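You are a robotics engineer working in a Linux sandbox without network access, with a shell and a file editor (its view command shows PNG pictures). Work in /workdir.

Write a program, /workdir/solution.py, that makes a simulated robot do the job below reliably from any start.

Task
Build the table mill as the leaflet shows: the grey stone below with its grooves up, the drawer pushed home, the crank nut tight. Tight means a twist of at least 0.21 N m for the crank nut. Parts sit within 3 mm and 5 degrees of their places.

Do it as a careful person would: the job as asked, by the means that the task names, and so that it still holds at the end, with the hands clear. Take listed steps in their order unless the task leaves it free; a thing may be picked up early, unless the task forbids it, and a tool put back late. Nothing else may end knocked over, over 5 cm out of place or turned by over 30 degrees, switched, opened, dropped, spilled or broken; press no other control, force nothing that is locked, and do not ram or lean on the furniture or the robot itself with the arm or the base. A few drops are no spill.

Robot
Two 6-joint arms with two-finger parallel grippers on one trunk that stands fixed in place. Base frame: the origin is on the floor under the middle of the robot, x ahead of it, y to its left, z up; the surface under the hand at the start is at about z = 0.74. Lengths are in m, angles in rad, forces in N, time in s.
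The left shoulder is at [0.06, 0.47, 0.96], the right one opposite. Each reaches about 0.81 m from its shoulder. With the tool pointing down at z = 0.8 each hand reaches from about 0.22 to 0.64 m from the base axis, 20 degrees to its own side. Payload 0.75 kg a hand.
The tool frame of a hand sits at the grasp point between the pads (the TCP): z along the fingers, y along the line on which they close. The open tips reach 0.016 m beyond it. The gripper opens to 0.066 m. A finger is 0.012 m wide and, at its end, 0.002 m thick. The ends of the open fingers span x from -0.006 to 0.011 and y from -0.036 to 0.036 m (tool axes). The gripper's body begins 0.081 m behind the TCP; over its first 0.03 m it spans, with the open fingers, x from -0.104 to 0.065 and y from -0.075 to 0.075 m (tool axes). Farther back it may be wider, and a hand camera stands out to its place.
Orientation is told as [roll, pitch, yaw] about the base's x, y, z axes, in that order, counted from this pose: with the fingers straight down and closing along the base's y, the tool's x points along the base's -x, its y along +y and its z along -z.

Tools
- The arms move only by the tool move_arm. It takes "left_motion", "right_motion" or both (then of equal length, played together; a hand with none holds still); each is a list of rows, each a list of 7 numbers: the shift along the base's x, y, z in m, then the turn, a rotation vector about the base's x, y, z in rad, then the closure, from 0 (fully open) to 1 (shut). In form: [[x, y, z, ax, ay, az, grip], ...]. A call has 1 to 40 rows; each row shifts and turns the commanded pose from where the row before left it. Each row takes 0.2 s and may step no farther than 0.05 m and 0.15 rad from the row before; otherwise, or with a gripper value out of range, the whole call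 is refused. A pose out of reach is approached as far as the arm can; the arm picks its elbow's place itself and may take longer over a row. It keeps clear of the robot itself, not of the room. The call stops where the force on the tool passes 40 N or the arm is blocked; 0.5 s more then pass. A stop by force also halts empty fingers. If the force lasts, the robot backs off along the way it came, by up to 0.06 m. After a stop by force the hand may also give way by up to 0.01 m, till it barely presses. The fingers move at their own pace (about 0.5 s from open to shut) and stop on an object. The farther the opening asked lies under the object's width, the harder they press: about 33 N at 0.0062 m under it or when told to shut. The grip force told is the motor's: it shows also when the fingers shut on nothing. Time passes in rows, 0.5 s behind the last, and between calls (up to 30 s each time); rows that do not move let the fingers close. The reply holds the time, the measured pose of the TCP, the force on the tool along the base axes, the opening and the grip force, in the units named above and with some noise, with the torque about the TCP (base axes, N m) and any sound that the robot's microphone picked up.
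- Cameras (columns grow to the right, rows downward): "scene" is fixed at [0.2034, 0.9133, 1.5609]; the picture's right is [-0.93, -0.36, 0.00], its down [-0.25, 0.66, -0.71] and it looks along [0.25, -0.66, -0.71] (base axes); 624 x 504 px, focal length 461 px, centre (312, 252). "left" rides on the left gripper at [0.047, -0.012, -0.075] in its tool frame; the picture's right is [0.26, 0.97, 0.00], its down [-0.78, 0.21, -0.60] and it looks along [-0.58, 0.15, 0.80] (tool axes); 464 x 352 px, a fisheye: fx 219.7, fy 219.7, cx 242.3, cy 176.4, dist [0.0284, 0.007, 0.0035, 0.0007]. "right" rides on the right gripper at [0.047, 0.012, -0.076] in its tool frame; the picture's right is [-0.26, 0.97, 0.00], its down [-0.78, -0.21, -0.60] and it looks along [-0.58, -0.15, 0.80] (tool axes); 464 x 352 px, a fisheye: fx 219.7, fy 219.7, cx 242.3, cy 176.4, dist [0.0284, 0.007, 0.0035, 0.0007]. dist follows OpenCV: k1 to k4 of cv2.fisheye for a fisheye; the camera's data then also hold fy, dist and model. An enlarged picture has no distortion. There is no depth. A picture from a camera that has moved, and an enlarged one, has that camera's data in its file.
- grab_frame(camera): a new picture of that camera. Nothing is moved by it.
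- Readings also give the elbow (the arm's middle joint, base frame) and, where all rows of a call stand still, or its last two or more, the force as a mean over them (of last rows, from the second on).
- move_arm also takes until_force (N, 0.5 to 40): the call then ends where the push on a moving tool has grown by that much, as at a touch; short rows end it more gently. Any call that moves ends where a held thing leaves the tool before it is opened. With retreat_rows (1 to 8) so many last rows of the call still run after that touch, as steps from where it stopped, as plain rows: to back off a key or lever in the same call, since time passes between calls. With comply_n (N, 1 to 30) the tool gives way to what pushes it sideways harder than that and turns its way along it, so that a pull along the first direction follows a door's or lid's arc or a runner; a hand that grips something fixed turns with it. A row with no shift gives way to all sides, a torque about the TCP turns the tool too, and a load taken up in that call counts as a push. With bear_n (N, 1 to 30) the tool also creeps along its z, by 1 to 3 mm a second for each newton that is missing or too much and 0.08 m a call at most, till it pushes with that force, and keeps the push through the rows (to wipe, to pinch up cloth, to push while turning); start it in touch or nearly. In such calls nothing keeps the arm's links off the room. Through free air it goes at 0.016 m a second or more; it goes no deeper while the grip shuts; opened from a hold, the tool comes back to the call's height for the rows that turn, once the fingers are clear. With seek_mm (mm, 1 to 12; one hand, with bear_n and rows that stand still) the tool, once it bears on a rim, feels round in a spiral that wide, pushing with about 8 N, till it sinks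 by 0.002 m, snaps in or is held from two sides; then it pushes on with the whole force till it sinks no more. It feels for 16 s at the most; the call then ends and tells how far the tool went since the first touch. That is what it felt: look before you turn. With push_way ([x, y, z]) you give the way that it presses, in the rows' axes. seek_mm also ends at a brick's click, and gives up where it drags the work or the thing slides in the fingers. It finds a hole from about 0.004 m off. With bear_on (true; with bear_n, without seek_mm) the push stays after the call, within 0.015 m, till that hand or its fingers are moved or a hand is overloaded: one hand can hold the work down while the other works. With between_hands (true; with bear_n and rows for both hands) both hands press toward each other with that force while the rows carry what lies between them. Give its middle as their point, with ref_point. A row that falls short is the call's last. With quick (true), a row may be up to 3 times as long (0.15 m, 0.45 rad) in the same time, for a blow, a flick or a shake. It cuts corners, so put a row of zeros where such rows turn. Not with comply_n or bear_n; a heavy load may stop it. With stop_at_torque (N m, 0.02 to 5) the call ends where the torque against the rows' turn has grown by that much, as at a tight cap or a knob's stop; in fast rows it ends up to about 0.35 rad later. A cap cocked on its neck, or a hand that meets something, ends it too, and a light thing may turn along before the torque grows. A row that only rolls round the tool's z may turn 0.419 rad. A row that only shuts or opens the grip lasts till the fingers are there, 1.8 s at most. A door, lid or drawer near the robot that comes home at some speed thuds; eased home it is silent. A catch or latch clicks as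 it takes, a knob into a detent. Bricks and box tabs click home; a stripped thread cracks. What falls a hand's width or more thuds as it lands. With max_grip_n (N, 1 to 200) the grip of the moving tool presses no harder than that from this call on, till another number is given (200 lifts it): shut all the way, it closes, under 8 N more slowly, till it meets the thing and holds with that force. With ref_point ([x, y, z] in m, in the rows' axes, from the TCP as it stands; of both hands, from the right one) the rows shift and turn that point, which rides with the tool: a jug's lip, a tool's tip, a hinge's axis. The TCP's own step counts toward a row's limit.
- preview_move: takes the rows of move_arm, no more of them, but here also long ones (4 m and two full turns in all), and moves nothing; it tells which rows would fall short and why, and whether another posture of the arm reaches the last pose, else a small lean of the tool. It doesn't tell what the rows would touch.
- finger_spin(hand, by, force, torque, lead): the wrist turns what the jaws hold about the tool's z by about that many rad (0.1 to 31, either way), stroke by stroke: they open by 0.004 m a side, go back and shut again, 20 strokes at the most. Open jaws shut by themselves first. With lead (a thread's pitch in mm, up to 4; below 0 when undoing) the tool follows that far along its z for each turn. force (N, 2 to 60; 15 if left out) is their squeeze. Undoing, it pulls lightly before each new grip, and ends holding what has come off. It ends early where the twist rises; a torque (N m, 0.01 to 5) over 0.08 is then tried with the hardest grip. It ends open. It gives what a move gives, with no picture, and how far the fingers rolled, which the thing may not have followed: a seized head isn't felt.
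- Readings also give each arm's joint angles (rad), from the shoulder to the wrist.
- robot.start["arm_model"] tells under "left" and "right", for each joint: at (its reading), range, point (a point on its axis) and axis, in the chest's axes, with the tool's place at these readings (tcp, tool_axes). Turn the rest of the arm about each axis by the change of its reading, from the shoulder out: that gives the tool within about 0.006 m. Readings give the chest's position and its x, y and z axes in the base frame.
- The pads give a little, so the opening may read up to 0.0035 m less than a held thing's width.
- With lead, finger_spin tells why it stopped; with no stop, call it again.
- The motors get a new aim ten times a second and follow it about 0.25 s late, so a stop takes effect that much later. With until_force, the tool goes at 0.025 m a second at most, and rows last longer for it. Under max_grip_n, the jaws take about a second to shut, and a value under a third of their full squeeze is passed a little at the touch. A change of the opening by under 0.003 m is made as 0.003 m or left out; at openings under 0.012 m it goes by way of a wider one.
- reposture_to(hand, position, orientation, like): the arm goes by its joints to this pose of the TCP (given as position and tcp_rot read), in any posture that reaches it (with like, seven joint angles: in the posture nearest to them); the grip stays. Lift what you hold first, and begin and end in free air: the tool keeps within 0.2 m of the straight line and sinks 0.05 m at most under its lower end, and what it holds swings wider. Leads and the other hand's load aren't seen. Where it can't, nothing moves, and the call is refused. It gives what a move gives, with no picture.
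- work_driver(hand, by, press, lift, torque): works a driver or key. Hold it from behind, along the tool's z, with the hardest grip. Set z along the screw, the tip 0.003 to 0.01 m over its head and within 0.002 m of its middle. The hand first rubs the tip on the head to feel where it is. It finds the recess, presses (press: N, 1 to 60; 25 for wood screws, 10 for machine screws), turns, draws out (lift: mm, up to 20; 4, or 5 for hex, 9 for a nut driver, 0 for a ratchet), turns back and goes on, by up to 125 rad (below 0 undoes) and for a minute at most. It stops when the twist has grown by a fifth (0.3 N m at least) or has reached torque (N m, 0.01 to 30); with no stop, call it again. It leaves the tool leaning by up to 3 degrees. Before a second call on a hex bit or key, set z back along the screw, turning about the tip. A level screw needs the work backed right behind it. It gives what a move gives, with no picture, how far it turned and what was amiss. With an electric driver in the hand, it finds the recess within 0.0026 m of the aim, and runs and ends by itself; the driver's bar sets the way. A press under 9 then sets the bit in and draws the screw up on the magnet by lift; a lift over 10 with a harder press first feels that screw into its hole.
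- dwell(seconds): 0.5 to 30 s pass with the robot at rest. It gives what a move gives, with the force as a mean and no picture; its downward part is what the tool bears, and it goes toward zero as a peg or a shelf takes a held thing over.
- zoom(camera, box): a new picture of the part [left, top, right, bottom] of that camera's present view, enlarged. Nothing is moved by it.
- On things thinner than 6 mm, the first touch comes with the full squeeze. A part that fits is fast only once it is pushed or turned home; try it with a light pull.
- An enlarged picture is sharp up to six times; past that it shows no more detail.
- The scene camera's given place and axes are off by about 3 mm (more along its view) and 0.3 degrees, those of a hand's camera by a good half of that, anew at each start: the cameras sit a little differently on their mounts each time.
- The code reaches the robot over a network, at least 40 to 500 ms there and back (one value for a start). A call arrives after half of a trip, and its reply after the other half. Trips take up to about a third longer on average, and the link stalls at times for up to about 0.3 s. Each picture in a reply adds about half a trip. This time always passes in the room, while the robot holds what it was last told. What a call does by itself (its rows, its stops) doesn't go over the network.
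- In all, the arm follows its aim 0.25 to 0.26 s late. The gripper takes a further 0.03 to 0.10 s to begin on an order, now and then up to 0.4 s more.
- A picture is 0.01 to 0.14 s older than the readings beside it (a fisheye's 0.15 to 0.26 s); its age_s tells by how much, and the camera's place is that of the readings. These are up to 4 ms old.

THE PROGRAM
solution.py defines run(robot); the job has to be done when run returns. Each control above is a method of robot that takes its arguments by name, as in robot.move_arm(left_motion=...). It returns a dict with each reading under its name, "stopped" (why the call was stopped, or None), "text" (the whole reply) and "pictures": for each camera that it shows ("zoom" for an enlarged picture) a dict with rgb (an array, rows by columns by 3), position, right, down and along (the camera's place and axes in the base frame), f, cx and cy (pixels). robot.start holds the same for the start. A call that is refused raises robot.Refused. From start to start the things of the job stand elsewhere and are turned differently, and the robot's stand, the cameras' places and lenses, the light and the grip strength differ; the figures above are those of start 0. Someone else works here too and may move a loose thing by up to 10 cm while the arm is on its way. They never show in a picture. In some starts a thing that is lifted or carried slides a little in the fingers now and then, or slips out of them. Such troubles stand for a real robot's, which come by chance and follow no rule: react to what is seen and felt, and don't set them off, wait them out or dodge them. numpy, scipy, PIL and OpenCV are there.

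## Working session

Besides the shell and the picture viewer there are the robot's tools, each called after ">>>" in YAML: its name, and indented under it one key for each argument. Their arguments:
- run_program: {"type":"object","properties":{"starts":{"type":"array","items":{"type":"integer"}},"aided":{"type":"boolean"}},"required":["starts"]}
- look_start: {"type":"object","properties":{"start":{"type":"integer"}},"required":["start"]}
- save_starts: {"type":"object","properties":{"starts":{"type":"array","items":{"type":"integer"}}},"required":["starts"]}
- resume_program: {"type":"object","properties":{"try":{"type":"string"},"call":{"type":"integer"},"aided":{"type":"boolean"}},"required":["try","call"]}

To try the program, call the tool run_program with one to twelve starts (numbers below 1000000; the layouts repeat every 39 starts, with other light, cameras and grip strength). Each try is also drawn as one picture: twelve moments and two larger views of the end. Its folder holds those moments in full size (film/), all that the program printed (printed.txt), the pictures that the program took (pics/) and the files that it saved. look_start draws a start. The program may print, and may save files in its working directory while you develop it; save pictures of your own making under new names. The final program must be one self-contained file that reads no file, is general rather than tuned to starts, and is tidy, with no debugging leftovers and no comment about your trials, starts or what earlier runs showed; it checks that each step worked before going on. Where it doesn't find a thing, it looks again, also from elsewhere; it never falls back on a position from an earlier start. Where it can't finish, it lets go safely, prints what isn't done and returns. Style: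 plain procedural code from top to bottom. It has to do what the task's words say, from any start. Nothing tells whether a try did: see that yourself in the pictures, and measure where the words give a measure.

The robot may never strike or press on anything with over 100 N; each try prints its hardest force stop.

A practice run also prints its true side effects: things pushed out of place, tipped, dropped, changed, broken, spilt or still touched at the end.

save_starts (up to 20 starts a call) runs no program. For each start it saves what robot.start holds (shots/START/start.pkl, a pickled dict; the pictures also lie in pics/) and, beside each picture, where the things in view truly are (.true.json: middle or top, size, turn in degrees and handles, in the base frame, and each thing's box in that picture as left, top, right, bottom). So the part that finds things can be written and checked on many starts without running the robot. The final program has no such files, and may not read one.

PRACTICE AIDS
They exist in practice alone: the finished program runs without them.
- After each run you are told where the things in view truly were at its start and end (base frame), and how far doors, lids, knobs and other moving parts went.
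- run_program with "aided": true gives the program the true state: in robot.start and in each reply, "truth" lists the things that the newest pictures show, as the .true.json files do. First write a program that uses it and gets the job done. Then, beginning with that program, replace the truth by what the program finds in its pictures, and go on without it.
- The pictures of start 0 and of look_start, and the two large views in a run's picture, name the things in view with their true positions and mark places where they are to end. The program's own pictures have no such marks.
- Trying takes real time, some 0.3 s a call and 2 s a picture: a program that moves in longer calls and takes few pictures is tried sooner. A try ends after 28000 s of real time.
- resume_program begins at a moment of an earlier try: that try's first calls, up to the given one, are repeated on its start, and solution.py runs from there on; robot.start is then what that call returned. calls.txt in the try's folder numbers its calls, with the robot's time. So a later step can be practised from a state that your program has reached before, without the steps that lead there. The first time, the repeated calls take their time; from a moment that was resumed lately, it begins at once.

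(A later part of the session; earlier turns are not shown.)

```bash
cd /workdir; sed -n 305,440p runs/052_start89/log.txt | grep -v "calibrate" | cut -c1-170
```

```text
[315 473 90]   measure rynd True score 0.64 l:0.66/248 r:0.61/207 moved [0.1 0 0 -2.3 -2.8 -0.8]
[315 473 90]   OFF rynd [2.6 -0.9 4.1 -6.5 -2.4] yaw -0.3 left
[316 476 90]   slide (1) left left -0.5 [0 0.9 1 0.7 8.1 1.9] [4.7 -5.9 0.5]
[317 477 90]   settle (1) left [0 1 0.9 -0.1 11.2 6.5]
[319 479 90]   settle (2) left [1.1 -0.1 1.1 -2.2 1.2 -0.3]
[321 479 90]   measure rynd True score 0.67 l:0.66/248 r:0.67/194 moved [-0.1 0 0 1.3 4.4 -0.1]
[321 479 90]   OFF rynd [0.7 1.6 0.4 4.5 -2.9] yaw 0.1 left
[322 481 90]   relax (1) left [-0.3 0.9 -1.5]
[323 481 90]   set_opening (1) left 39.8 -> 39.9
[326 485 90]   slide (3) left left 0.6 [-0.6 -0.4 0.5 -20.6 -13.3 -9.2] [-0.5 0.3 -4]
[328 488 90]   slide (2) left left -0.6 [-0.4 2.4 -1.1 -12.2 -2.2 -4.1] [8.4 -11.4 -2.6]
[330 488 91]   measure rynd True score 0.77 l:0.77/216 r:0.78/267 moved [1.9 1.5 0.2 -7.4 -4.3 -4.5]
[330 488 91]   OFF rynd [0.7 1.1 0.2 -5.4 2.5] yaw -0.4 free
[331 488 91]  check_base 0.75/700 [-0.2 0 0.8]
[332 488 91] > mount runner
[334 488 91]  all_in_place (2) True
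[334 488 94]  plan_fetching (0) runner 9.6 left tilt 30 camz -0.5 w 36.6 at [21.4 -23.3 35.3]
[334 488 94]  > take runner 0.045
[336 503 95]   travel (2) left [3.3 0.6 -0.5 -0.6 -1.3 -1.2]
[338 503 97]   measure runner False score 0.01 l:0.02/300 s:0.00/300 moved [0 0 0 0 0 0]
[340 503 99]   measure runner False score 0.02 r:0.04/300 s:0.00/300 moved [0 0 0 0 0 0]
[341 508 99]   set_opening (1) left 50.6 -> 51.0
[342 509 99]   slide (1) left left 0.2 [-0.2 -0.4 0.1 -1 2.7 -4.1] [-4.3 3.4 -0.1]
[343 510 99]   slide (1) left left 1.0 [0.3 0.7 1.3 -7.6 -3.6 -15.2] [-0.6 1.4 -3.3]
[343 510 99]   ! Setback the runner is not where it should be
[343 510 99]  ! Setback the runner is not where it should be
[343 510 99] PRINT Trying anew: the runner is not where it should be.
[343 510 99] > take_stock
[344 516 99]  travel (1) left [-2 -0.6 -1.8 -4.5 2.5 -1]
[345 522 99]  travel (1) right [0.9 0.5 -2 -7.7 -0.2 0.1]
[346 522 99]  check_base 0.73/700 [0.1 0 0.1]
[356 522 100]  measure case True score 0.85 s:0.85/300 s:0.85/300 moved [0.1 0 -0.2 0.8 -1 1]
[356 522 100]  measure damsel True score 0.56 s:0.56/95 moved [0 0.2 0 4.6 0.3 0]
[356 522 100]  measure leg1 True score 0.78 s:0.78/120 s:0.74/103 s:0.81/109 moved [0.1 0 0 -0.6 -0.4 0]
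[356 522 100]  measure leg2 True score 0.75 s:0.74/94 s:0.76/91 s:0.75/103 moved [0 0 0 0.7 -0.1 0]
[356 522 100]  measure leg3 True score 0.70 s:0.64/116 s:0.77/70 s:0.71/67 moved [-0.1 0.1 -0.1 2.9 0.5 0]
[356 522 100]  measure leg4 True score 0.69 s:0.69/110 s:0.71/39 moved [-0.1 0.3 0.1 2.2 -1.3 0]
[356 522 100]  measure frame True score 0.78 s:0.77/300 s:0.77/300 s:0.84/300 s:0.75/300 moved [-0.2 0.3 0.3 0.7 0.6 -0.6]
[356 522 100]  measure hopper True score 0.77 s:0.78/300 s:0.77/300 s:0.75/300 s:0.76/300 moved [-0.7 0.9 1.2 0.4 0.2 0.4]
[356 522 100]  measure crank True score 0.62 s:0.62/246 s:0.61/226 moved [0.2 -0.2 -0.6 1.2 -4.9 5.3]
[356 522 100]  measure lid True score 0.72 s:0.78/281 s:0.69/248 s:0.71/222 s:0.69/207 moved [0.1 -0.2 -0.2 -1.1 -0.5 0.3]
[356 522 100]  measure nut True score 0.81 s:0.81/70 s:0.81/66 s:0.81/78 s:0.80/62 moved [0 -0.1 -0.1 -2 1.6 -14.1]
[356 522 104] > mount runner
[358 522 104]  all_in_place (2) True
[358 522 107]  plan_fetching (0) runner 9.5 left tilt 30 camz -0.5 w 36.6 at [-26.7 17 35.3]
[358 522 107]  > take runner 0.045
[359 540 107]   travel (1) left [-0.6 -0.1 0.9 -5.1 5.5 -3.2]
[361 540 107]   measure runner True score 0.71 l:0.76/300 s:0.66/264 moved [-0.1 0.1 0.3 -4.3 -7.2 0]
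[362 541 107]   settle (1) left [0.3 1.5 -0.9 -12 -4 -0.4]
[364 544 108]   slide (2) left left -1.0 [-0.1 -0.8 1.2 -11.2 -9.9 -2] [-2.8 1.8 2.8]
[365 544 108]   measure runner True score 0.75 l:0.75/300 moved [0.1 -0.1 0.2 -3.7 5.3 0]
[367 546 108]   settle (2) left [0.5 0.4 -0.2 -16.4 -1.5 5.2]
[370 550 108]   slide (3) left left -1.2 [1.9 -0.8 1.2 -15.3 -3.7 -0.5] [-5.4 3.1 1.9]
[373 553 108]   settle (3) left [0 -0.1 0.4 -13.8 -6 7.2]
[374 554 108]   set_opening (1) left 0.0 -> 35.1
[379 561 108]   slide (5) left left 0.1 [-0.2 0 0.1 -31.7 -30.7 -2.4] [2.4 -1.9 -10]
[379 561 108]  > set_down left 0.022 0.012
[380 569 109]   travel (1) left [-1.4 4.2 -1.9 -18.1 9.6 -4.2]
[383 574 110]   measure runner True score 0.70 l:0.65/300 r:0.75/262 moved [1.2 0.5 -0.3 -43.8 -18.8 4.7]
[383 574 110]   OFF runner [1.5 -1.5 53.2 -48 -17] yaw 0.7 left
[385 577 110]   REPLY stopped in row 3 (left hand): the force on the tool passed its limit at 40 N (the readings are from after the stop); the commanded pose is now the m
[385 577 110]   ! Setback the left arm stopped in row 3 (left hand): the force on the tool passed its limit at 40 N (the readings are from after the stop)
[385 577 110]  ! Setback the left arm stopped in row 3 (left hand): the force on the tool passed its limit at 40 N (the readings are from after the stop)
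[385 577 110] PRINT Trying anew: the left arm stopped in row 3 (left hand): the force on the tool passed its limit at 40 N (the readings are from after the stop).
[385 577 110] > take_stock
[387 580 110]  slide (2) left left -0.8 [-0.9 1 -0.8 -5.2 -4.6 3.1] [-13.1 12.1 -6.2]
[390 584 110]  slide (3) left left 34.7 [1.3 -1.8 34.7 -10.8 -14.2 -5.8] [13 -11.7 -5.3]
[398 595 110]  slide (8) left left 0.6 [0.7 -0.8 0.6 8.3 9.5 -4] [4.9 -5.5 -4.3]
[399 600 110]  travel (1) right [2.9 -1.5 -2.9 -7.2 -6.1 -0.3]
[400 600 110]  check_base 0.70/700 [0.1 0 -0.4]
[402 600 111]  measure runner True score 0.64 l:0.64/300 moved [1.1 -1.6 -1.5 -111.6 -32.8 2.7]
[411 600 111]  measure case True score 0.85 s:0.84/300 s:0.86/300 moved [0 0 -0.1 -0.1 0.2 -0.1]
[411 600 111]  measure damsel True score 0.57 s:0.57/95 moved [0 0 0 2.1 0.6 0]
[411 600 111]  measure leg1 True score 0.77 s:0.78/108 s:0.75/99 s:0.79/102 moved [0 0 0 -0.1 0.3 0]
[411 600 111]  measure leg2 True score 0.77 s:0.75/101 s:0.78/98 s:0.78/116 moved [0 0 -0.1 -0.1 0.2 0]
[411 600 111]  measure leg3 True score 0.71 s:0.65/111 s:0.77/73 s:0.74/66 moved [0 -0.1 -0.1 0.8 -0.3 0]
[411 600 111]  measure leg4 True score 0.70 s:0.70/112 s:0.71/39 moved [0 0 0.1 0.1 0.4 0]
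[411 600 112]  measure frame True score 0.80 s:0.78/300 s:0.78/300 s:0.85/300 s:0.80/300 moved [0 0 0 -0.2 -0.1 0]
[411 600 112]  measure hopper True score 0.77 s:0.78/300 s:0.77/300 s:0.76/300 s:0.77/300 moved [-0.2 0.3 0.4 0.5 0 0]
[411 600 112]  measure lid True score 0.72 s:0.78/282 s:0.69/250 s:0.71/223 s:0.69/207 moved [0.1 -0.1 -0.2 -0.6 0 -0.2]
[411 600 112]  measure nut True score 0.81 s:0.82/72 s:0.80/65 s:0.82/78 s:0.81/61 moved [0 -0.1 -0.1 -1.9 1.4 2.4]
[411 600 112] > mount runner
[413 600 112]  all_in_place (2) True
[413 600 113]  > set_down left 0.005 0.005
[414 607 114]   REPLY stopped in row 3 (left hand): the force on the tool passed its limit at 40 N (the readings are from after the stop); the commanded pose is now the m
[414 607 114]   ! Setback the left arm stopped in row 3 (left hand): the force on the tool passed its limit at 40 N (the readings are from after the stop)
[414 607 114]  ! Setback the left arm stopped in row 3 (left hand): the force on the tool passed its limit at 40 N (the readings are from after the stop)
[414 607 114] PRINT Trying anew: the left arm stopped in row 3 (left hand): the force on the tool passed its limit at 40 N (the readings are from after the stop).
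[414 607 114] > take_stock
[418 613 114]  slide (4) left left 26.1 [2.3 -1.7 26.1 -11.9 -8.8 2.1] [-1.7 1.3 -6.4]
[426 624 114]  slide (8) left left 6.4 [3.9 -4.7 6.4 -6.2 -12.5 -6] [-2.6 2.3 -3.1]
[433 634 114]  slide (7) left left 34.3 [3.7 -3.7 34.3 -18.2 -22.9 -6.3] [18.7 -17.2 -4.6]
[441 644 114]  slide (8) left left 7.9 [2.6 -2.3 7.9 -2.1 0.4 3.5] [-1.6 0.6 -8.9]
[442 645 114]  travel (1) right [-0.8 -1.6 -0.5 -4.1 0.5 -2.7]
[443 645 114]  check_base 0.71/700 [-1.7 1.8 4.3]
[445 645 115]  measure runner True score 0.65 l:0.65/300 moved [1.3 -2 -0.2 -136.5 -99.1 7.3]
[454 645 115]  measure case True score 0.84 s:0.84/300 s:0.85/300 moved [0 0.1 -0.1 0.2 -0.1 0.1]
[454 645 115]  measure damsel True score 0.56 s:0.56/96 moved [-0.1 0.2 0 2 0.7 0]
[454 645 115]  measure leg1 True score 0.76 s:0.74/101 s:0.74/88 s:0.81/92 moved [-0.1 0.1 0 0.1 0.2 0]
[454 645 116]  measure leg2 True score 0.76 s:0.74/102 s:0.76/93 s:0.76/111 moved [0 0 -0.1 -0.3 -0.2 0]
[454 645 116]  measure leg3 True score 0.71 s:0.67/115 s:0.76/75 s:0.74/66 moved [0 -0.1 -0.1 -0.3 -0.5 0]
[454 645 116]  measure leg4 True score 0.69 s:0.69/113 s:0.69/42 moved [-0.1 0.1 0 0 2.2 0]
[454 645 116]  measure frame True score 0.81 s:0.77/300 s:0.81/300 s:0.84/300 s:0.80/300 moved [0 0 0 -0.2 0 -0.2]
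[454 645 116]  measure hopper True score 0.77 s:0.77/300 s:0.78/300 s:0.77/300 s:0.75/300 moved [-0.1 0.2 0.1 0.1 0.1 -0.2]
[454 645 116]  measure lid True score 0.71 s:0.77/282 s:0.68/249 s:0.69/223 s:0.70/207 moved [0 -0.1 -0.2 -0.3 -0.1 0]
[454 645 116]  measure nut True score 0.80 s:0.81/72 s:0.80/66 s:0.81/78 s:0.79/62 moved [0 0 -0.1 -0.7 2.7 -2.3]
[454 645 116] > mount runner
[456 645 117]  all_in_place (2) True
[456 645 117]  > set_down left 0.005 0.005
[457 657 119]   travel (1) left [-2.4 1.5 -11.4 0 25.6 -4.8]
[461 662 120]   measure runner True score 0.66 l:0.69/300 r:0.63/270 s:0.64/150 moved [0 0.1 -0.1 -0.8 0 4.8]
[462 665 120]   settle (1) left [1.8 0.7 -1.3 3.6 -1.8 -2.5]
[464 667 120]   slide (2) left left -0.6 [0.7 -0.2 0.7 1.3 -4.2 -1.6] [-2.7 2.6 -2.1]
[466 667 120]   measure runner True score 0.68 l:0.73/300 r:0.62/276 moved [0 -0.1 0.1 3.3 0.5 2.7]
[466 667 120]   settle (0) left [0.8 -0.4 -1.9 -0.9 -5.1 -4.5]
[468 669 120]   slide (2) left left -0.4 [0.3 0.1 0.4 -0.8 -4.2 -3.1] [-3 1.4 -1.5]
[468 669 120]   settle (0) left [0.3 0.1 -0.6 -0.8 -4.2 -3.1]
[470 671 120]   slide (2) left left 0.2 [0.3 0.2 -0.2 -1 -4.2 -3.1] [-2.8 2.6 -1.2]
```

```bash
cd /workdir; sed -n 325,440p runs/052_start108/log.txt | grep -v "calibrate" | cut -c1-190; echo; sed -n 885,925p runs/052_start106/log.txt | grep -v "calibrate" | cut -c1-170
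```

```text
[303 516 153]   measure leg1 True score 0.81 s:0.80/123 s:0.82/112 s:0.80/134 moved [0.1 -0.2 -0.1 0.2 0.1 0]
[303 516 153]   measure leg2 True score 0.79 s:0.79/122 s:0.82/111 s:0.78/134 moved [0.1 -0.2 -0.1 0.4 0.3 0]
[303 516 153]   measure leg3 True score 0.78 s:0.77/122 s:0.77/109 s:0.80/130 moved [0.1 -0.2 -0.1 0.7 0.3 0]
[303 516 153]   measure leg4 True score 0.76 s:0.77/117 s:0.74/105 s:0.75/97 moved [0 -0.1 -0.1 0.2 0.3 0]
[303 516 153]   measure frame True score 0.78 s:0.78/300 s:0.80/300 s:0.78/300 s:0.78/300 moved [0 0 0 0.1 0 0.1]
[303 516 153]   measure hopper True score 0.71 s:0.70/300 s:0.73/300 s:0.72/300 s:0.68/300 moved [-0.2 0.1 0.1 0 0.1 0]
[303 516 154]   measure crank True score 0.75 s:0.75/250 s:0.74/226 s:0.78/139 s:0.68/68 moved [-0.1 0.1 0.1 0.2 -1.2 0.1]
[303 516 154]   measure lid True score 0.84 s:0.88/197 s:0.87/228 s:0.74/210 s:0.89/225 moved [0.2 -0.2 -0.2 -0.2 -0.1 -0.1]
[303 516 154]   measure nut True score 0.77 s:0.80/77 s:0.78/69 s:0.78/63 s:0.77/77 moved [0 0 0 -1.8 2.4 0]
[303 516 158]   finds case False 0.06@[719. 619.] -0.02@[445. 256.] -0.03@[471. 88.] -0.04@[447. 256.] -0.04@[491. 227.]
[303 516 158]   finds case False 0.06@[719. 619.] -0.02@[445. 256.] -0.03@[471. 88.] -0.04@[447. 256.] -0.04@[491. 227.]
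[305 531 160]   finds case True 0.42@[562. 540.] 0.42@[562. 540.] 0.39@[563. 540.] 0.23@[565. 540.] 0.13@[720. 630.]
[305 531 160]   finds case True 0.42@[562. 540.] 0.42@[562. 540.] 0.39@[563. 540.] 0.23@[565. 540.] 0.13@[720. 630.]
[305 531 160]   finds case True 0.42@[562. 540.] 0.42@[562. 540.] 0.39@[563. 540.] 0.23@[565. 540.] 0.13@[720. 630.]
[305 531 160]  plan_fetching (0) rynd inf None
[305 531 160]  ! Setback no hand can get at the rynd
[305 531 160] PRINT Trying anew: no hand can get at the rynd.
[305 531 160] > take_stock
[306 539 160]  travel (1) left [3.7 -0.1 1.8 3.9 -11 5.5]
[307 540 160]  travel (1) right [-0.9 -2.9 1.4 7.4 -0.9 -0.5]
[308 540 160]  check_base 0.70/700 [0 0 -0.1]
[318 540 160]  measure case False score 0.00 moved [0 0 0 0 0 0]
[318 540 160]  measure leg1 True score 0.81 s:0.81/127 s:0.82/112 s:0.81/135 moved [0.1 -0.2 -0.1 0.1 0.1 0]
[318 540 160]  measure leg2 True score 0.79 s:0.79/122 s:0.81/111 s:0.78/134 moved [0.1 -0.2 -0.1 -0.1 0 0]
[318 540 160]  measure leg3 True score 0.78 s:0.77/122 s:0.77/108 s:0.80/131 moved [0.1 -0.1 -0.1 0.1 0.2 0]
[318 540 161]  measure leg4 True score 0.76 s:0.78/117 s:0.75/108 s:0.75/97 moved [0.1 -0.1 -0.1 0.4 0.2 0]
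[318 540 161]  measure frame True score 0.78 s:0.77/300 s:0.79/300 s:0.79/300 s:0.76/300 moved [-0.1 0.1 0.1 0 0 0]
[318 540 161]  measure hopper True score 0.71 s:0.70/300 s:0.73/300 s:0.71/300 s:0.69/300 moved [0 0.1 0.1 0.1 -0.2 0.1]
[318 540 161]  measure crank True score 0.75 s:0.75/249 s:0.75/227 s:0.79/140 s:0.70/67 moved [-0.1 0.1 0.1 1 -0.4 1.2]
[318 540 161]  measure lid True score 0.84 s:0.88/196 s:0.87/228 s:0.74/211 s:0.89/226 moved [0.1 -0.1 -0.1 0 -0.2 0.1]
[318 540 161]  measure nut True score 0.77 s:0.80/77 s:0.77/68 s:0.77/62 s:0.77/77 moved [0 0 0 -1.6 2.4 0.8]
[318 540 169]  finds case False -0.02@[471. 90.] -0.04@[452. 246.] -0.04@[422. 126.] -0.04@[453. 248.] -0.05@[490. 229.]
[318 540 169]  finds rynd False 0.29@[699. 597.] 0.15@[700. 596.] 0.14@[712. 596.] 0.11@[729. 592.] 0.08@[492. 130.]
[318 540 169]  finds case False -0.02@[471. 90.] -0.04@[452. 246.] -0.04@[422. 126.] -0.04@[453. 248.] -0.05@[490. 229.]
[318 540 169]  finds rynd False 0.29@[699. 597.] 0.15@[700. 596.] 0.14@[712. 596.] 0.11@[729. 592.] 0.08@[492. 130.]
[320 557 170]  finds rynd False 0.33@[695. 598.] 0.23@[701. 596.] 0.20@[680. 621.] 0.19@[704. 610.] 0.19@[687. 610.]
[320 557 171]  finds rynd False 0.33@[695. 598.] 0.33@[695. 598.] 0.23@[701. 596.] 0.20@[680. 621.] 0.19@[704. 610.]
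[322 563 172]  finds rynd False 0.32@[695. 599.] 0.20@[352. 513.] 0.18@[352. 514.] 0.13@[233. 592.] 0.11@[351. 523.]
[322 563 172]  finds rynd False 0.32@[695. 599.] 0.32@[695. 599.] 0.20@[352. 513.] 0.18@[352. 514.] 0.13@[233. 592.]
[324 571 174]  finds rynd False 0.15@[521. 117.] 0.12@[562. 152.] 0.11@[533. 178.] 0.11@[552. 163.] 0.09@[509. 173.]
[324 571 174]  finds rynd False 0.15@[521. 117.] 0.12@[562. 152.] 0.11@[533. 178.] 0.11@[552. 163.] 0.09@[509. 173.]
[326 576 176]  finds rynd False 0.16@[288. 150.] 0.10@[263. 140.] 0.10@[252. 129.] 0.10@[245. 204.] 0.09@[257. 208.]
[326 576 176]  finds rynd False 0.16@[288. 150.] 0.10@[263. 140.] 0.10@[252. 129.] 0.10@[245. 204.] 0.09@[257. 208.]
[328 583 178]  finds rynd False 0.13@[524. 102.] 0.13@[496. 104.] 0.10@[511. 104.] 0.07@[569. 106.] 0.06@[530. -93.]
[328 583 178]  finds rynd False 0.13@[524. 102.] 0.13@[496. 104.] 0.10@[511. 104.] 0.07@[569. 106.] 0.06@[530. -93.]
[330 587 180]  finds rynd False 0.12@[496. 104.] 0.12@[283. 62.] 0.11@[286. 106.] 0.10@[227. -36.] 0.10@[284. 78.]
[330 587 181]  finds rynd False 0.12@[496. 104.] 0.12@[283. 62.] 0.11@[286. 106.] 0.10@[227. -36.] 0.10@[284. 78.]
[332 595 182]  finds rynd False 0.11@[ 621. -391.] 0.11@[ 620. -391.] 0.10@[ 588. -163.] 0.10@[ 626. -403.] 0.09@[ 592. -383.]
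[332 595 182]  finds rynd False 0.23@[ 581. -161.] 0.11@[ 621. -391.] 0.11@[ 620. -391.] 0.10@[ 588. -163.] 0.10@[ 626. -403.]
[334 600 183]  finds rynd False 0.10@[ 334. -197.] 0.09@[ 226. -250.] 0.09@[ 333. -199.] 0.09@[ 348. -329.] 0.08@[ 339. -179.]
[334 600 184]  finds rynd False 0.10@[ 334. -197.] 0.09@[ 226. -250.] 0.09@[ 333. -199.] 0.09@[ 348. -329.] 0.08@[ 339. -179.]
[334 600 184]  finds rynd True 0.33@[695. 598.] 0.33@[695. 598.] 0.32@[695. 599.] 0.32@[695. 599.] 0.29@[699. 597.]
[334 600 184] > mount rynd
[337 600 184]  measure rynd False score 0.29 s:0.29/195 moved [0 0 0 0 0 0]
[337 600 184]  all_in_place (3) False
[337 600 184]  > take_stock
[339 612 184]   travel (2) left [-2.6 2.7 2.4 3.1 2.7 8.9]
[340 619 184]   travel (1) right [-0.8 -0.5 0.9 5 5.4 2.1]
[341 619 184]   check_base 0.72/700 [0 0 -0.2]
[351 619 187]   measure rynd True score 0.43 s:0.45/72 s:0.40/81 moved [0 -1 -0.2 -68.6 8.9 -25.6]
[351 619 187]   measure case False score 0.00 moved [0 0 0 0 0 0]
[351 619 187]   measure leg1 True score 0.81 s:0.81/126 s:0.81/113 s:0.81/136 moved [0.1 -0.1 -0.1 0.2 0.3 0]
[351 619 187]   measure leg2 True score 0.79 s:0.78/122 s:0.81/111 s:0.78/134 moved [0.1 -0.1 -0.1 0.2 0.2 0]
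[351 619 187]   measure leg3 True score 0.78 s:0.76/120 s:0.77/109 s:0.80/130 moved [0.1 -0.1 -0.1 0.1 0.2 0]
[351 619 187]   measure leg4 True score 0.76 s:0.77/118 s:0.75/108 s:0.76/97 moved [0.1 -0.1 -0.1 0 -0.1 0]
[351 619 187]   measure frame True score 0.77 s:0.77/300 s:0.79/300 s:0.78/300 s:0.76/300 moved [0 0 0 0.1 0 0.1]
[351 619 187]   measure hopper True score 0.72 s:0.70/300 s:0.74/300 s:0.73/300 s:0.69/300 moved [-0.1 0.1 0.1 0 0.1 -0.2]
[351 619 187]   measure crank True score 0.75 s:0.75/251 s:0.74/228 s:0.80/137 s:0.68/69 moved [-0.1 0.1 0.1 -0.4 0.4 -0.7]
[351 619 188]   measure lid True score 0.84 s:0.88/195 s:0.88/228 s:0.75/209 s:0.89/224 moved [0.1 -0.2 -0.2 -0.2 -0.1 -0.1]
[351 619 188]   measure nut True score 0.77 s:0.80/77 s:0.78/69 s:0.77/62 s:0.77/77 moved [0 0 0 -1.6 1.7 2.1]
[351 619 192]   finds case False 0.08@[522. 568.] 0.04@[718. 617.] -0.02@[471. 89.] -0.03@[479. 227.] -0.03@[447. 256.]
[351 619 192]   finds case False 0.08@[522. 568.] 0.04@[718. 617.] -0.02@[471. 89.] -0.03@[479. 227.] -0.03@[447. 256.]
[353 635 193]  plan_fetching (0) rynd inf None
[353 635 193]  ! Setback no hand can get at the rynd
[353 635 193] PRINT Trying anew: no hand can get at the rynd.
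[353 635 193] > take_stock
[354 643 193]  travel (1) left [-1.3 1.1 -2.7 -16.7 2.8 4.5]
[355 644 193]  travel (1) right [-0.2 -1.5 3.5 14.5 -3.3 -1.4]
[356 644 193]  check_base 0.70/700 [0 0 0.2]
[366 644 194]  measure case True score 0.70 s:0.69/300 s:0.69/137 s:0.71/300 moved [0.7 -1.2 -1.7 -12.5 5.1 3]
[366 644 194]  measure leg1 True score 0.81 s:0.81/127 s:0.82/112 s:0.80/136 moved [0.1 -0.1 -0.1 0.3 0.1 0]
[366 644 194]  measure leg2 True score 0.79 s:0.79/121 s:0.80/111 s:0.78/132 moved [0.1 -0.2 -0.1 0.3 0.3 0]
[366 644 194]  measure leg3 True score 0.78 s:0.77/122 s:0.78/110 s:0.80/129 moved [0.1 -0.1 -0.1 0.1 0.2 0]
[366 644 194]  measure leg4 True score 0.76 s:0.77/118 s:0.75/108 s:0.75/97 moved [0.1 -0.1 -0.1 -0.1 0.1 0]
[366 644 194]  measure frame True score 0.78 s:0.78/300 s:0.77/300 s:0.79/300 s:0.77/300 moved [0 0 0 0 0 -0.1]
[366 644 194]  measure hopper True score 0.71 s:0.70/300 s:0.74/300 s:0.71/300 s:0.69/300 moved [0 0 0 0.1 0 0.1]
[366 644 195]  measure crank True score 0.74 s:0.74/250 s:0.74/228 s:0.79/139 s:0.69/69 moved [-0.1 0.1 0.1 -0.1 0.2 -0.1]
[366 644 195]  measure lid True score 0.84 s:0.88/193 s:0.87/225 s:0.76/206 s:0.90/221 moved [0.1 -0.1 -0.1 -0.1 -0.1 0]
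[366 644 195]  measure nut True score 0.76 s:0.77/79 s:0.78/69 s:0.78/65 s:0.74/78 moved [0 0 0 -0.7 1.2 -2.4]
[366 644 199]  finds rynd False 0.19@[695. 597.] 0.13@[701. 596.] 0.13@[713. 596.] 0.11@[730. 593.] 0.10@[520. 117.]
[366 644 199]  finds rynd False 0.19@[695. 597.] 0.13@[701. 596.] 0.13@[713. 596.] 0.11@[730. 593.] 0.10@[520. 117.]
[368 657 200]  finds rynd False 0.31@[694. 598.] 0.23@[684. 620.] 0.20@[727. 594.] 0.20@[699. 597.] 0.18@[686. 610.]
[368 657 200]  finds rynd False 0.31@[694. 598.] 0.23@[684. 620.] 0.20@[727. 594.] 0.20@[699. 597.] 0.18@[686. 610.]
[370 662 201]  finds rynd False 0.31@[695. 598.] 0.17@[353. 513.] 0.17@[352. 513.] 0.16@[352. 513.] 0.14@[344. 513.]
[370 662 202]  finds rynd False 0.31@[695. 598.] 0.31@[695. 598.] 0.17@[353. 513.] 0.17@[352. 513.] 0.16@[352. 513.]
[372 669 203]  finds rynd False 0.16@[695. 598.] 0.13@[518. 117.] 0.11@[505. 132.] 0.11@[564. 159.] 0.10@[498. 130.]
[372 669 204]  finds rynd False 0.16@[695. 598.] 0.13@[518. 117.] 0.11@[505. 132.] 0.11@[564. 159.] 0.10@[498. 130.]
[374 675 206] > mount rynd
[376 675 206]  all_in_place (2) True
[376 675 209]  plan_fetching (0) rynd 2.4 left tilt 7 camz -0.13 w 31.8 at [0.2 1 21.7]
[376 675 209]  > take rynd 0.045
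[377 682 209]   travel (1) left [3.9 -2.6 2.4 0.3 -7.6 0.5]

[908 1424 224]   set_opening (1) left 32.1 -> 32.3
[910 1426 224]   slide (2) left left 0.1 [-0.4 -0.8 -0.1 -15.4 -14.2 -10] [3.2 -1.5 -2.3]
[912 1430 224]   slide (2) left left -0.7 [0.1 0.1 -0.7 -13.5 -13.5 -9.6] [3.7 -3 -2.4]
[915 1430 225]   measure frame True score 0.68 l:0.65/300 r:0.64/300 s:0.76/297 moved [0.5 0 0.1 -5.8 -4.1 1]
[915 1430 225]   OFF frame [-0.5 0.2 0.1 -0.1 -4.5] yaw 0.7 free
[916 1430 225]  check_base 0.65/441 [-0.2 0.1 3.4]
[917 1430 225] > mount hopper
[919 1430 225]  all_in_place (2) True
[919 1430 226]  plan_fetching (0) hopper 4.2 right tilt 30 camz -0.5 w 3.9 at [-2.8 -46 74.9]
[919 1430 226]  > take hopper 0.045
[920 1439 227]   travel (1) right [0.3 -2.7 -7.9 -8.7 12.7 -8.2]
[922 1439 229]   measure hopper False score 0.06 r:0.06/300 s:0.05/300 moved [0 0 0 0 0 0]
[923 1439 230]   measure hopper False score 0.05 s:0.05/300 moved [0 0 0 0 0 0]
[924 1444 230]   set_opening (1) right 17.9 -> 18.0
[926 1447 230]   slide (2) right left 0.5 [0.9 -0.4 0.7 11.2 -7.4 9.3] [-6.4 -6.6 0.1]
[927 1448 230]   slide (1) right left -0.7 [-1 -0.1 -0.8 15.4 -21.8 17.4] [-2.1 -1.5 -3.5]
[927 1448 230]   ! Setback the hopper is not where it should be
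[927 1448 230]  ! Setback the hopper is not where it should be
[927 1448 230] PRINT Trying anew: the hopper is not where it should be.
[927 1448 230] > take_stock
[929 1460 230]  travel (2) left [-1.9 -1.4 1 2 3.2 -2.2]
[930 1466 230]  travel (1) right [0.2 0 2.9 1.5 4.3 1.6]
[931 1466 230]  check_base 0.67/700 [-0.2 0 -1.5]
[941 1466 231]  measure crank True score 0.69 s:0.70/207 s:0.69/196 s:0.66/102 moved [0.2 -0.1 0 -0.7 -1.9 -0.1]
[941 1466 231]  measure lid True score 0.68 s:0.67/263 s:0.64/243 s:0.80/157 s:0.66/238 moved [0.3 -0.3 -0.3 -1.5 1.7 -2.1]
[941 1466 231]  measure nut True score 0.75 s:0.72/78 s:0.72/72 s:0.77/65 s:0.78/77 moved [0.3 -0.2 -0.1 -3.7 2.9 -14.5]
[941 1466 236] > mount hopper
[943 1466 236]  all_in_place (2) True
[943 1466 238]  plan_fetching (0) hopper 4.1 right tilt 30 camz -0.5 w 3.9 at [-46 2.8 74.9]
[943 1466 238]  > take hopper 0.045
[944 1485 238]   travel (1) right [1 -0.9 -0.7 7 -0.4 -8.3]
[946 1485 238]   measure hopper True score 0.67 r:0.61/300 s:0.73/300 moved [-0.3 0.6 0.8 -0.2 3 -1.3]
[946 1485 238]   settle (0) right [1.2 0.4 -4.5 8.4 3.4 -6.6]
[948 1490 238]   slide (2) right left -2.4 [1.7 0.7 2.9 -5.8 12.2 1.7] [2.3 0 3.9]
[949 1490 239]   measure hopper True score 0.67 r:0.67/300 moved [0.1 0.1 0 0.2 1 1.2]
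[951 1493 239]   settle (2) right [0.9 -1.2 0.2 4.7 0.3 -1.2]
```

```bash
cd /workdir; sed -n 290,326p runs/052_start108/log.txt | cut -c1-190; cat src/55_find.py
```

```text
[263 473 140]   settle (2) left [-0.7 -1.6 -0.1 -3.9 -5.8 -14]
[264 473 140]   calibrate left True score 0.72/568 [0 0.1 -0.1 0.5 1 -0.2] r [0.2 0 -0.1 1.7 1.4 -0.3]
[265 473 140]   calibrate right True score 0.61/318 [-0.1 -0.2 -0.1 -0.8 -0.2 0.1] r [-0.2 -0.8 -0.9 -3.4 0.2 -0.6]
[265 473 141]   measure spindle True score 0.51 l:0.55/56 r:0.45/40 moved [0.2 -0.3 0 -2.1 -22.8 0]
[265 473 142]   OFF spindle [3.7 1.6 0.2 26.7 -1.4] yaw 0.7 left
[266 476 142]   settle (1) left [-0.8 -0.6 -1.2 -5.6 10 -4.7]
[267 476 142]   settle (1) left [-0.5 -0.4 0 -5.1 8.1 -4.7]
[268 476 142]   calibrate left True score 0.71/576 [-0.1 -0.1 0.1 0.4 0.3 0] r [0 -0.1 0 1.8 1.5 -0.3]
[269 476 142]   calibrate right True score 0.62/318 [-0.1 -0.1 -0.1 -0.6 -0.1 0] r [-0.3 -0.9 -0.9 -3.6 0.1 -0.5]
[269 476 145]   measure spindle True score 0.49 l:0.54/55 r:0.43/40 moved [0.1 0 0.1 2 -9.3 0.1]
[269 476 145]   OFF spindle [3.3 1.1 0.2 30.1 8.7] yaw 0.2 left
[270 481 145]   settle (1) left [1.2 0.6 -1.5 -1.3 4 1.5]
[272 483 145]   settle (2) left [1.1 0.7 0 1.2 2.5 2.7]
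[273 483 145]   calibrate left True score 0.71/579 [0.1 0 -0.3 0.1 0.3 0.3] r [0.1 -0.1 -0.3 1.5 1.4 0.1]
[274 483 145]   calibrate right True score 0.61/320 [0.1 0 0 -0.4 -0.2 0.3] r [-0.1 -0.8 -0.8 -3.5 -0.1 -0.2]
[274 483 147]   measure spindle True score 0.45 l:0.50/57 r:0.40/40 moved [-0.4 -0.2 0.1 3.4 -4.5 -0.2]
[274 483 147]   OFF spindle [1 -0.1 0.1 -12.4 -1.1] yaw -0.2 left
[275 486 147]   relax (1) left [-9.1 6.7 4.8]
[276 487 147]   set_opening (1) left 19.8 -> 19.9
[280 492 147]   slide (4) left left 1.1 [0.2 -0.3 1.1 -14 -33 -5.5] [-3 2.7 -2.7]
[282 495 147]   slide (2) left left 0.4 [0.4 -1.3 0.3 -21.1 -41.3 -9.3] [1.7 0.1 -4.3]
[283 495 148]   calibrate left True score 0.67/700 [0.1 -0.3 -0.1 1.5 1.5 -0.7] r [0.1 -0.3 -0.2 2.1 2 -0.7]
[284 495 148]   calibrate right True score 0.61/334 [0 -0.2 0.1 -0.3 0.2 0.3] r [-0.1 -0.9 -0.6 -3.4 0 0]
[284 495 149]   measure spindle True score 0.56 l:0.50/39 r:0.60/59 moved [1.3 0.6 0 -8.7 3.8 1.4]
[284 495 149]   OFF spindle [0.1 -0.5 0 -0.8 14.2] yaw -0.0 free
[285 495 149]  check_base 0.74/700 [-0.1 0 0.2]
[286 495 149] > mount rynd
[289 495 150]  measure rynd False score 0.34 s:0.34/203 moved [0 0 0 0 0 0]
[289 495 150]  all_in_place (3) False
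[289 495 150]  > take_stock
[291 511 150]   travel (2) left [2.1 1.6 -3.2 3.9 0.1 5.7]
[292 516 150]   travel (1) right [3.3 -0.7 -1.3 2.7 0.9 3.7]
[293 516 150]   check_base 0.72/700 [0 0 -0.2]
[303 516 153]   measure rynd True score 0.42 s:0.43/68 s:0.42/79 moved [0.4 -0.2 0.2 -24.2 -44.4 -38.8]
[303 516 153]   measure case False score 0.00 moved [0 0 0 0 0 0]
[303 516 153]   measure leg1 True score 0.81 s:0.80/123 s:0.82/112 s:0.80/134 moved [0.1 -0.2 -0.1 0.2 0.1 0]
[303 516 153]   measure leg2 True score 0.79 s:0.79/122 s:0.82/111 s:0.78/134 moved [0.1 -0.2 -0.1 0.4 0.3 0]


# ---------------------------------------------------------------- finding things

TILE = 0.135    # half the side of a square of the table that is searched in one picture


def grid(centre, span, spacing):
    steps = np.arange(-span, span + spacing / 2, spacing)
    x, y = np.meshgrid(centre[0] + steps, centre[1] + steps)
    return np.c_[x.ravel(), y.ravel(), np.full(x.size, MAT_TOP)]


def beyond_mat(points):
    """The level way from the mat to each point."""
    m, T = MESH['mat'], PLACE['mat']
    local = apply(inv(T), points) - m['centre']
    return (local - np.clip(local, -m['half'], m['half'])) * [1, 1, 0] @ T[:3, :3].T


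def rests(name):
    """The orientations in which a thing can lie on a level top, the upright one first."""
    m = MESH[kind(name)]
    planes = ConvexHull(m['V']).equations
    feet = m['mass_centre'] - planes[:, :3] * (planes @ np.r_[m['mass_centre'], 1])[:, None]
    steady = (feet @ planes[:, :3].T + planes[:, 3]).max(1) < 1e-6
    downs = [-UP]
    for down in planes[steady, :3]:
        if (twins(name)[:, :3, :3] @ down @ np.transpose(downs)).max() < np.cos(15 * DEG):
            downs.append(down)
    return [turn_between(unit(down + [1e-6, 0, 0]), -UP) for down in downs]


def laid(m, R, spots):
    """Poses of a thing that lies over the spots: on the mat, on the table, or tipped over the mat's edge."""
    V = (m['V'] - m['mass_centre']) @ R.T
    height = -V[:, 2].min()
    out = beyond_mat(spots)
    foot = norm(out)[:, None] + unit(out) @ V[V[:, 2] < 3 * MM - height].T
    off = norm(out) > 0
    tipped = off & (foot.min(1) < 0)
    angle = tipped * np.arcsin((MAT_TOP - TABLE_TOP) / np.maximum(foot.max(1), 0.02))
    tip = Rotation.from_rotvec(np.cross(UP, unit(out)) * angle[:, None]).as_matrix()
    T = np.tile(np.eye(4), (len(spots), 1, 1))
    T[:, :3, :3] = tip @ R
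    T[:, :3, 3] = spots - out + (tip @ (out + height * UP - R @ m['mass_centre'])[..., None])[..., 0]
    T[off & ~tipped, 2, 3] -= MAT_TOP - TABLE_TOP
    return T


def mill_heights(spots, reach):
    """How high over the mat the mill is, at most, within that reach of each spot."""
    points = np.concatenate([apply(T, dots(m, 8 * MM)) for m, T in bodies_of(['base'] + RIG['mounted'])])
    near = cKDTree(points[:, :2]).query_ball_point(spots[:, :2], reach)
    return np.array([points[i, 2].max(initial=MAT_TOP) for i in near]) - MAT_TOP


def votes(pic, bodies, poses, spacing):
    """How well the picture's edges agree with the bodies (in their own frame) at each of some alike poses."""
    T = poses[len(poses) // 2]
    points, along = outline(dict(pic, robot=[], valid=np.ones((1, 1))), [(m, T @ X) for m, X in bodies], [], 1, 70)
    normals = linearise(pic, points, along, T[:3, 3])[1]
    points = poses[:, :3, :3] @ apply(inv(T), points).T + poses[:, :3, 3:]
    width = 0.6 * spacing * pic['f'] / norm(T[:3, 3] - pic['T'][:3, 3])
    spread = 2 if width < 2.5 else 3 if width < 4 else 5
    return edge_votes(pic, project(pic, points.transpose(0, 2, 1)), normals, spread)


def guesses(name, pic, area, orientations):
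    """The likeliest poses of a thing in a square of the table, given by its middle and half its side."""
    m = MESH[kind(name)]
    spacing = np.clip(m['radius'] / 8, 3 * MM, 7 * MM)
    spots = grid(*area, spacing)
    spots = spots[(norm(beyond_mat(spots)) < 0.12) & (norm(spots[:, :1] - 0.46) < 0.27)]
    found = []
    for R in orientations if len(spots) else []:
        fold = FOLD[kind(name)] if abs(R[2, 2]) > 0.99 else 1
        turns = 1 if fold == ROUND else int(2 * np.pi / fold * m['radius'] / (1.4 * spacing)) + 1
        heights = mill_heights(spots, max(0.4 * np.ptp(m['V'] @ R[:2].T, axis=0).min(), 6 * MM))
        for yaw in np.arange(turns) * 2 * np.pi / fold / turns:
            poses = shifted(laid(m, rot_z(yaw) @ R, spots), heights[:, None] * UP)
            score = votes(pic, [(m, np.eye(4))], poses, spacing)
            for _ in range(4):
                best = score.argmax()
                found.append((score[best], poses[best]))
                score[norm(spots - spots[best]) < 0.5 * m['radius']] = -1
    return found


def lying_prior(name, T, shift=3 * MM):
    """How far a thing that lies near T may be from it."""
    m = MESH[kind(name)]
    V = apply(T, m['V'])
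    uneven = norm(beyond_mat(V)).max() > 0.4 * m['radius'] or lean(T) > 0.2 and V[:, 2].min() > MAT_TOP + 5 * MM
    tilt, height = (0.12, 3 * MM) if uneven else (0.04, 1.5 * MM) if lean(T) > 0.2 else (0.01, 1 * MM)
    yaw = 0 if FOLD[kind(name)] == ROUND and lean(T) < 0.1 else shift / m['radius']
    return spread_of([shift, shift, height], [tilt, tilt, yaw])


def shows(pic, point):
    eye = pic['T'][:3, 3]
    sharp = norm(point - eye) < 0.0018 * pic['f']
    return in_view(pic, point) and sharp and not hidden(eye, point[None], pic['robot'])[0]


def judged(name, T, pics):
    """A guess drawn onto the edges of pictures from up to four places: its merit, its pose and the thing's name."""
    m, used = MESH[kind(name)], []
    centre = apply(T, m['centre'])
    for pic in sorted(pics, key=lambda p: norm(p['T'][:3, 3] - centre) / p['f']):
        if len(used) < 4 and all(norm((pic['T'] - p['T'])[:3, 3]) > 0.05 for p in used) and shows(pic, centre):
            used.append(pic)
    fit = refine(used, [(m, T)], all_but(name), centre, lying_prior(name, T), np.zeros(6), (4, 2.5, 1.5, 1), 200)
    merit = fit['score'] * fit['count'] / (fit['count'] + 20) - 0.1 * (len(used) < 2)
    return merit, facing(name, fit['motion'] @ T, used), name


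def finds(name, pics, orientations):
    """The best fits of a thing anywhere in the pictures' areas, and where it was last seen."""
    found = [g for pic in pics for area in pic['areas'] for g in guesses(name, pic, area, orientations)]
    m, kept = MESH[kind(name)], []
    for _, T in sorted(found, key=lambda g: -g[0]):
        alike = sum(norm(apply(T, m['centre']) - apply(K, m['centre'])) < 0.6 * m['radius'] for K in kept)
        if len(kept) < 12 and alike < 3 and not clashes(name, T):
            kept.append(T)
    if name in RIG['lost']:
        kept.append(RIG['lost'][name])
    return [judged(name, T, pics) for T in kept]


def clashes(name, T):
    """Whether the thing, at T, would stand where something else is known to be."""
    m = MESH[kind(name)]
    points = apply(T, dots(m, 5 * MM))
    for other, X in all_but(name, 'mat'):
        if norm(apply(X, other['centre']) - apply(T, m['centre'])) < other['radius'] + m['radius']:
            local = apply(inv(X), points)
            inside = local[(np.abs(local - other['centre']) < other['half'] - 4 * MM).all(1)]
            if len(inside) and np.sum(tree(other).query(inside)[0] < 9 * MM) > 0.3 * len(points):
                return True
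    return False


def accept(found, least=0.4):
    """Takes the best fits that don't get in each other's way."""
    for score, T, name in sorted(found, key=lambda f: -f[0]):
        if score > least and name not in PLACE and not clashes(name, T):
            PLACE[name] = T


def unexplained(pic):
    """The picture without the edges of the things whose places are known."""
    known = np.zeros_like(pic['valid'])
    known[nearest_pixels(pic, project(pic, outline(pic, all_but(), [], 1.5, 8000)[0]))] = 1
    return dict(pic, gain=pic['gain'] * (1 - cv2.dilate(known, np.ones((3, 3)))), maps={})


def missing():
    return [name for name in STEPS if name not in PLACE]


def find_in(pics, fallen=False):
    """Looks for the missing parts in the pictures; for fallen ones too, which have to fit clearly better than they
    do upright. Returns the doubtful finds too."""
    fresh = [unexplained(pic) for pic in pics if missing()]
    found = [f for name in missing() for f in finds(name, fresh, rests(name)[:1])]
    accept(found)
    for name in missing() if fallen else []:
        upright = max((f[0] for f in found if f[2] == name and lean(f[1]) < 0.5), default=0)
        found += [f for f in finds(name, fresh, rests(name)[1:]) if f[0] > upright + 0.08]
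    accept(found)
    return found


def locate(pic, bodies, centre, yaws):
    """The best level pose near centre for the bodies, of which the first is the base, and its score."""
    spots = grid(centre, 0.3, 8 * MM)
    fits = []
    for yaw in yaws:
        poses = shifted(np.tile(pose(R=rot_z(yaw)), (len(spots), 1, 1)), spots)
        score = votes(pic, bodies, poses, 10 * MM) + votes(pic, bodies[:1], poses, 10 * MM)
        for T in poses[np.argsort(-score)[:2]]:
            fit = refine([pic], [(m, T @ X) for m, X in bodies], [], T[:3, 3],
                         spread_of([0.01, 0.01, 0.002], [0.004, 0.004, 0.02]), np.zeros(6), (4, 2, 1))
            fits.append((fit['score'], fit['motion'] @ T))
    return max(fits, key=lambda f: f[0])


def levelled(T):
    return pose([*T[:2, 3], MAT_TOP], rot_z(heading(T[:3, 0])))


def find_kit():
    """Finds the base with its mat and stands, and sets the scene camera right by them."""
    kit = dict(base=np.eye(4), mat=np.eye(4), rack=pose([-0.175, -0.395, 0]), block=pose([-0.175, 0.365, 0]))
    score, T = locate(snap('scene'), [(MESH[name], X) for name, X in kit.items()], [0.55, 0.05],
                      np.arange(-9, 10, 1.5) * DEG)
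    if score < 0.25:
        raise Setback('the base is not to be seen')
    PLACE.update({name: levelled(T) @ X for name, X in kit.items()})
    RIG['scene']['T'] = levelled(T) @ inv(T) @ RIG['scene']['T']


def find_base():
    """Finds the base again, however far it has slid."""
    if not check_base():
        names = ['base'] + RIG['mounted']
        score, T = locate(snap('scene'), [(m, inv(PLACE['base']) @ X) for m, X in bodies_of(names)],
                          PLACE['base'][:3, 3], np.arange(-60, 61, 3) * DEG)
        if score > 0.4:
            motion = levelled(T) @ inv(PLACE['base'])
            PLACE.update({name: motion @ PLACE[name] for name in names})
            check_base()


def tile_centres():
    """The middles of squares that cover the mat and the table round it."""
    return [apply(PLACE['mat'], [x, y, 0]) for x in (-0.165, 0.105) for y in (-0.445, -0.175, 0.095, 0.365)]


def scene_tiles():
    pics = [(snap('scene', centre + 0.02 * UP, TILE + 0.075), centre) for centre in tile_centres()]
    if RIG['mounted']:
        pics.append((snap('scene', PLACE['base'][:3, 3] + 0.11 * UP, TILE + 0.09), PLACE['base'][:3, 3]))
    return [dict(pic, areas=[(centre, TILE)]) for pic, centre in pics if pic]


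def with_areas(pic):
    """A hand's picture, with the squares of the table that it shows."""
    centres = np.concatenate([grid(centre, TILE / 2, TILE) for centre in tile_centres()])
    return dict(pic, areas=[(centre, TILE / 2) for centre in centres if shows(pic, centre)])


def calibrate_scene(pics):
    fit = refine(pics, bodies_of(FIXTURES), all_but(*FIXTURES), PLACE['base'][:3, 3], spread_of(0.003, 0.005),
                 np.zeros(6), (3, 2, 1, 1))
    RIG['scene']['T'] = inv(fit['motion']) @ RIG['scene']['T']
    for pic in pics:
        pic['T'] = RIG['scene']['T']
```

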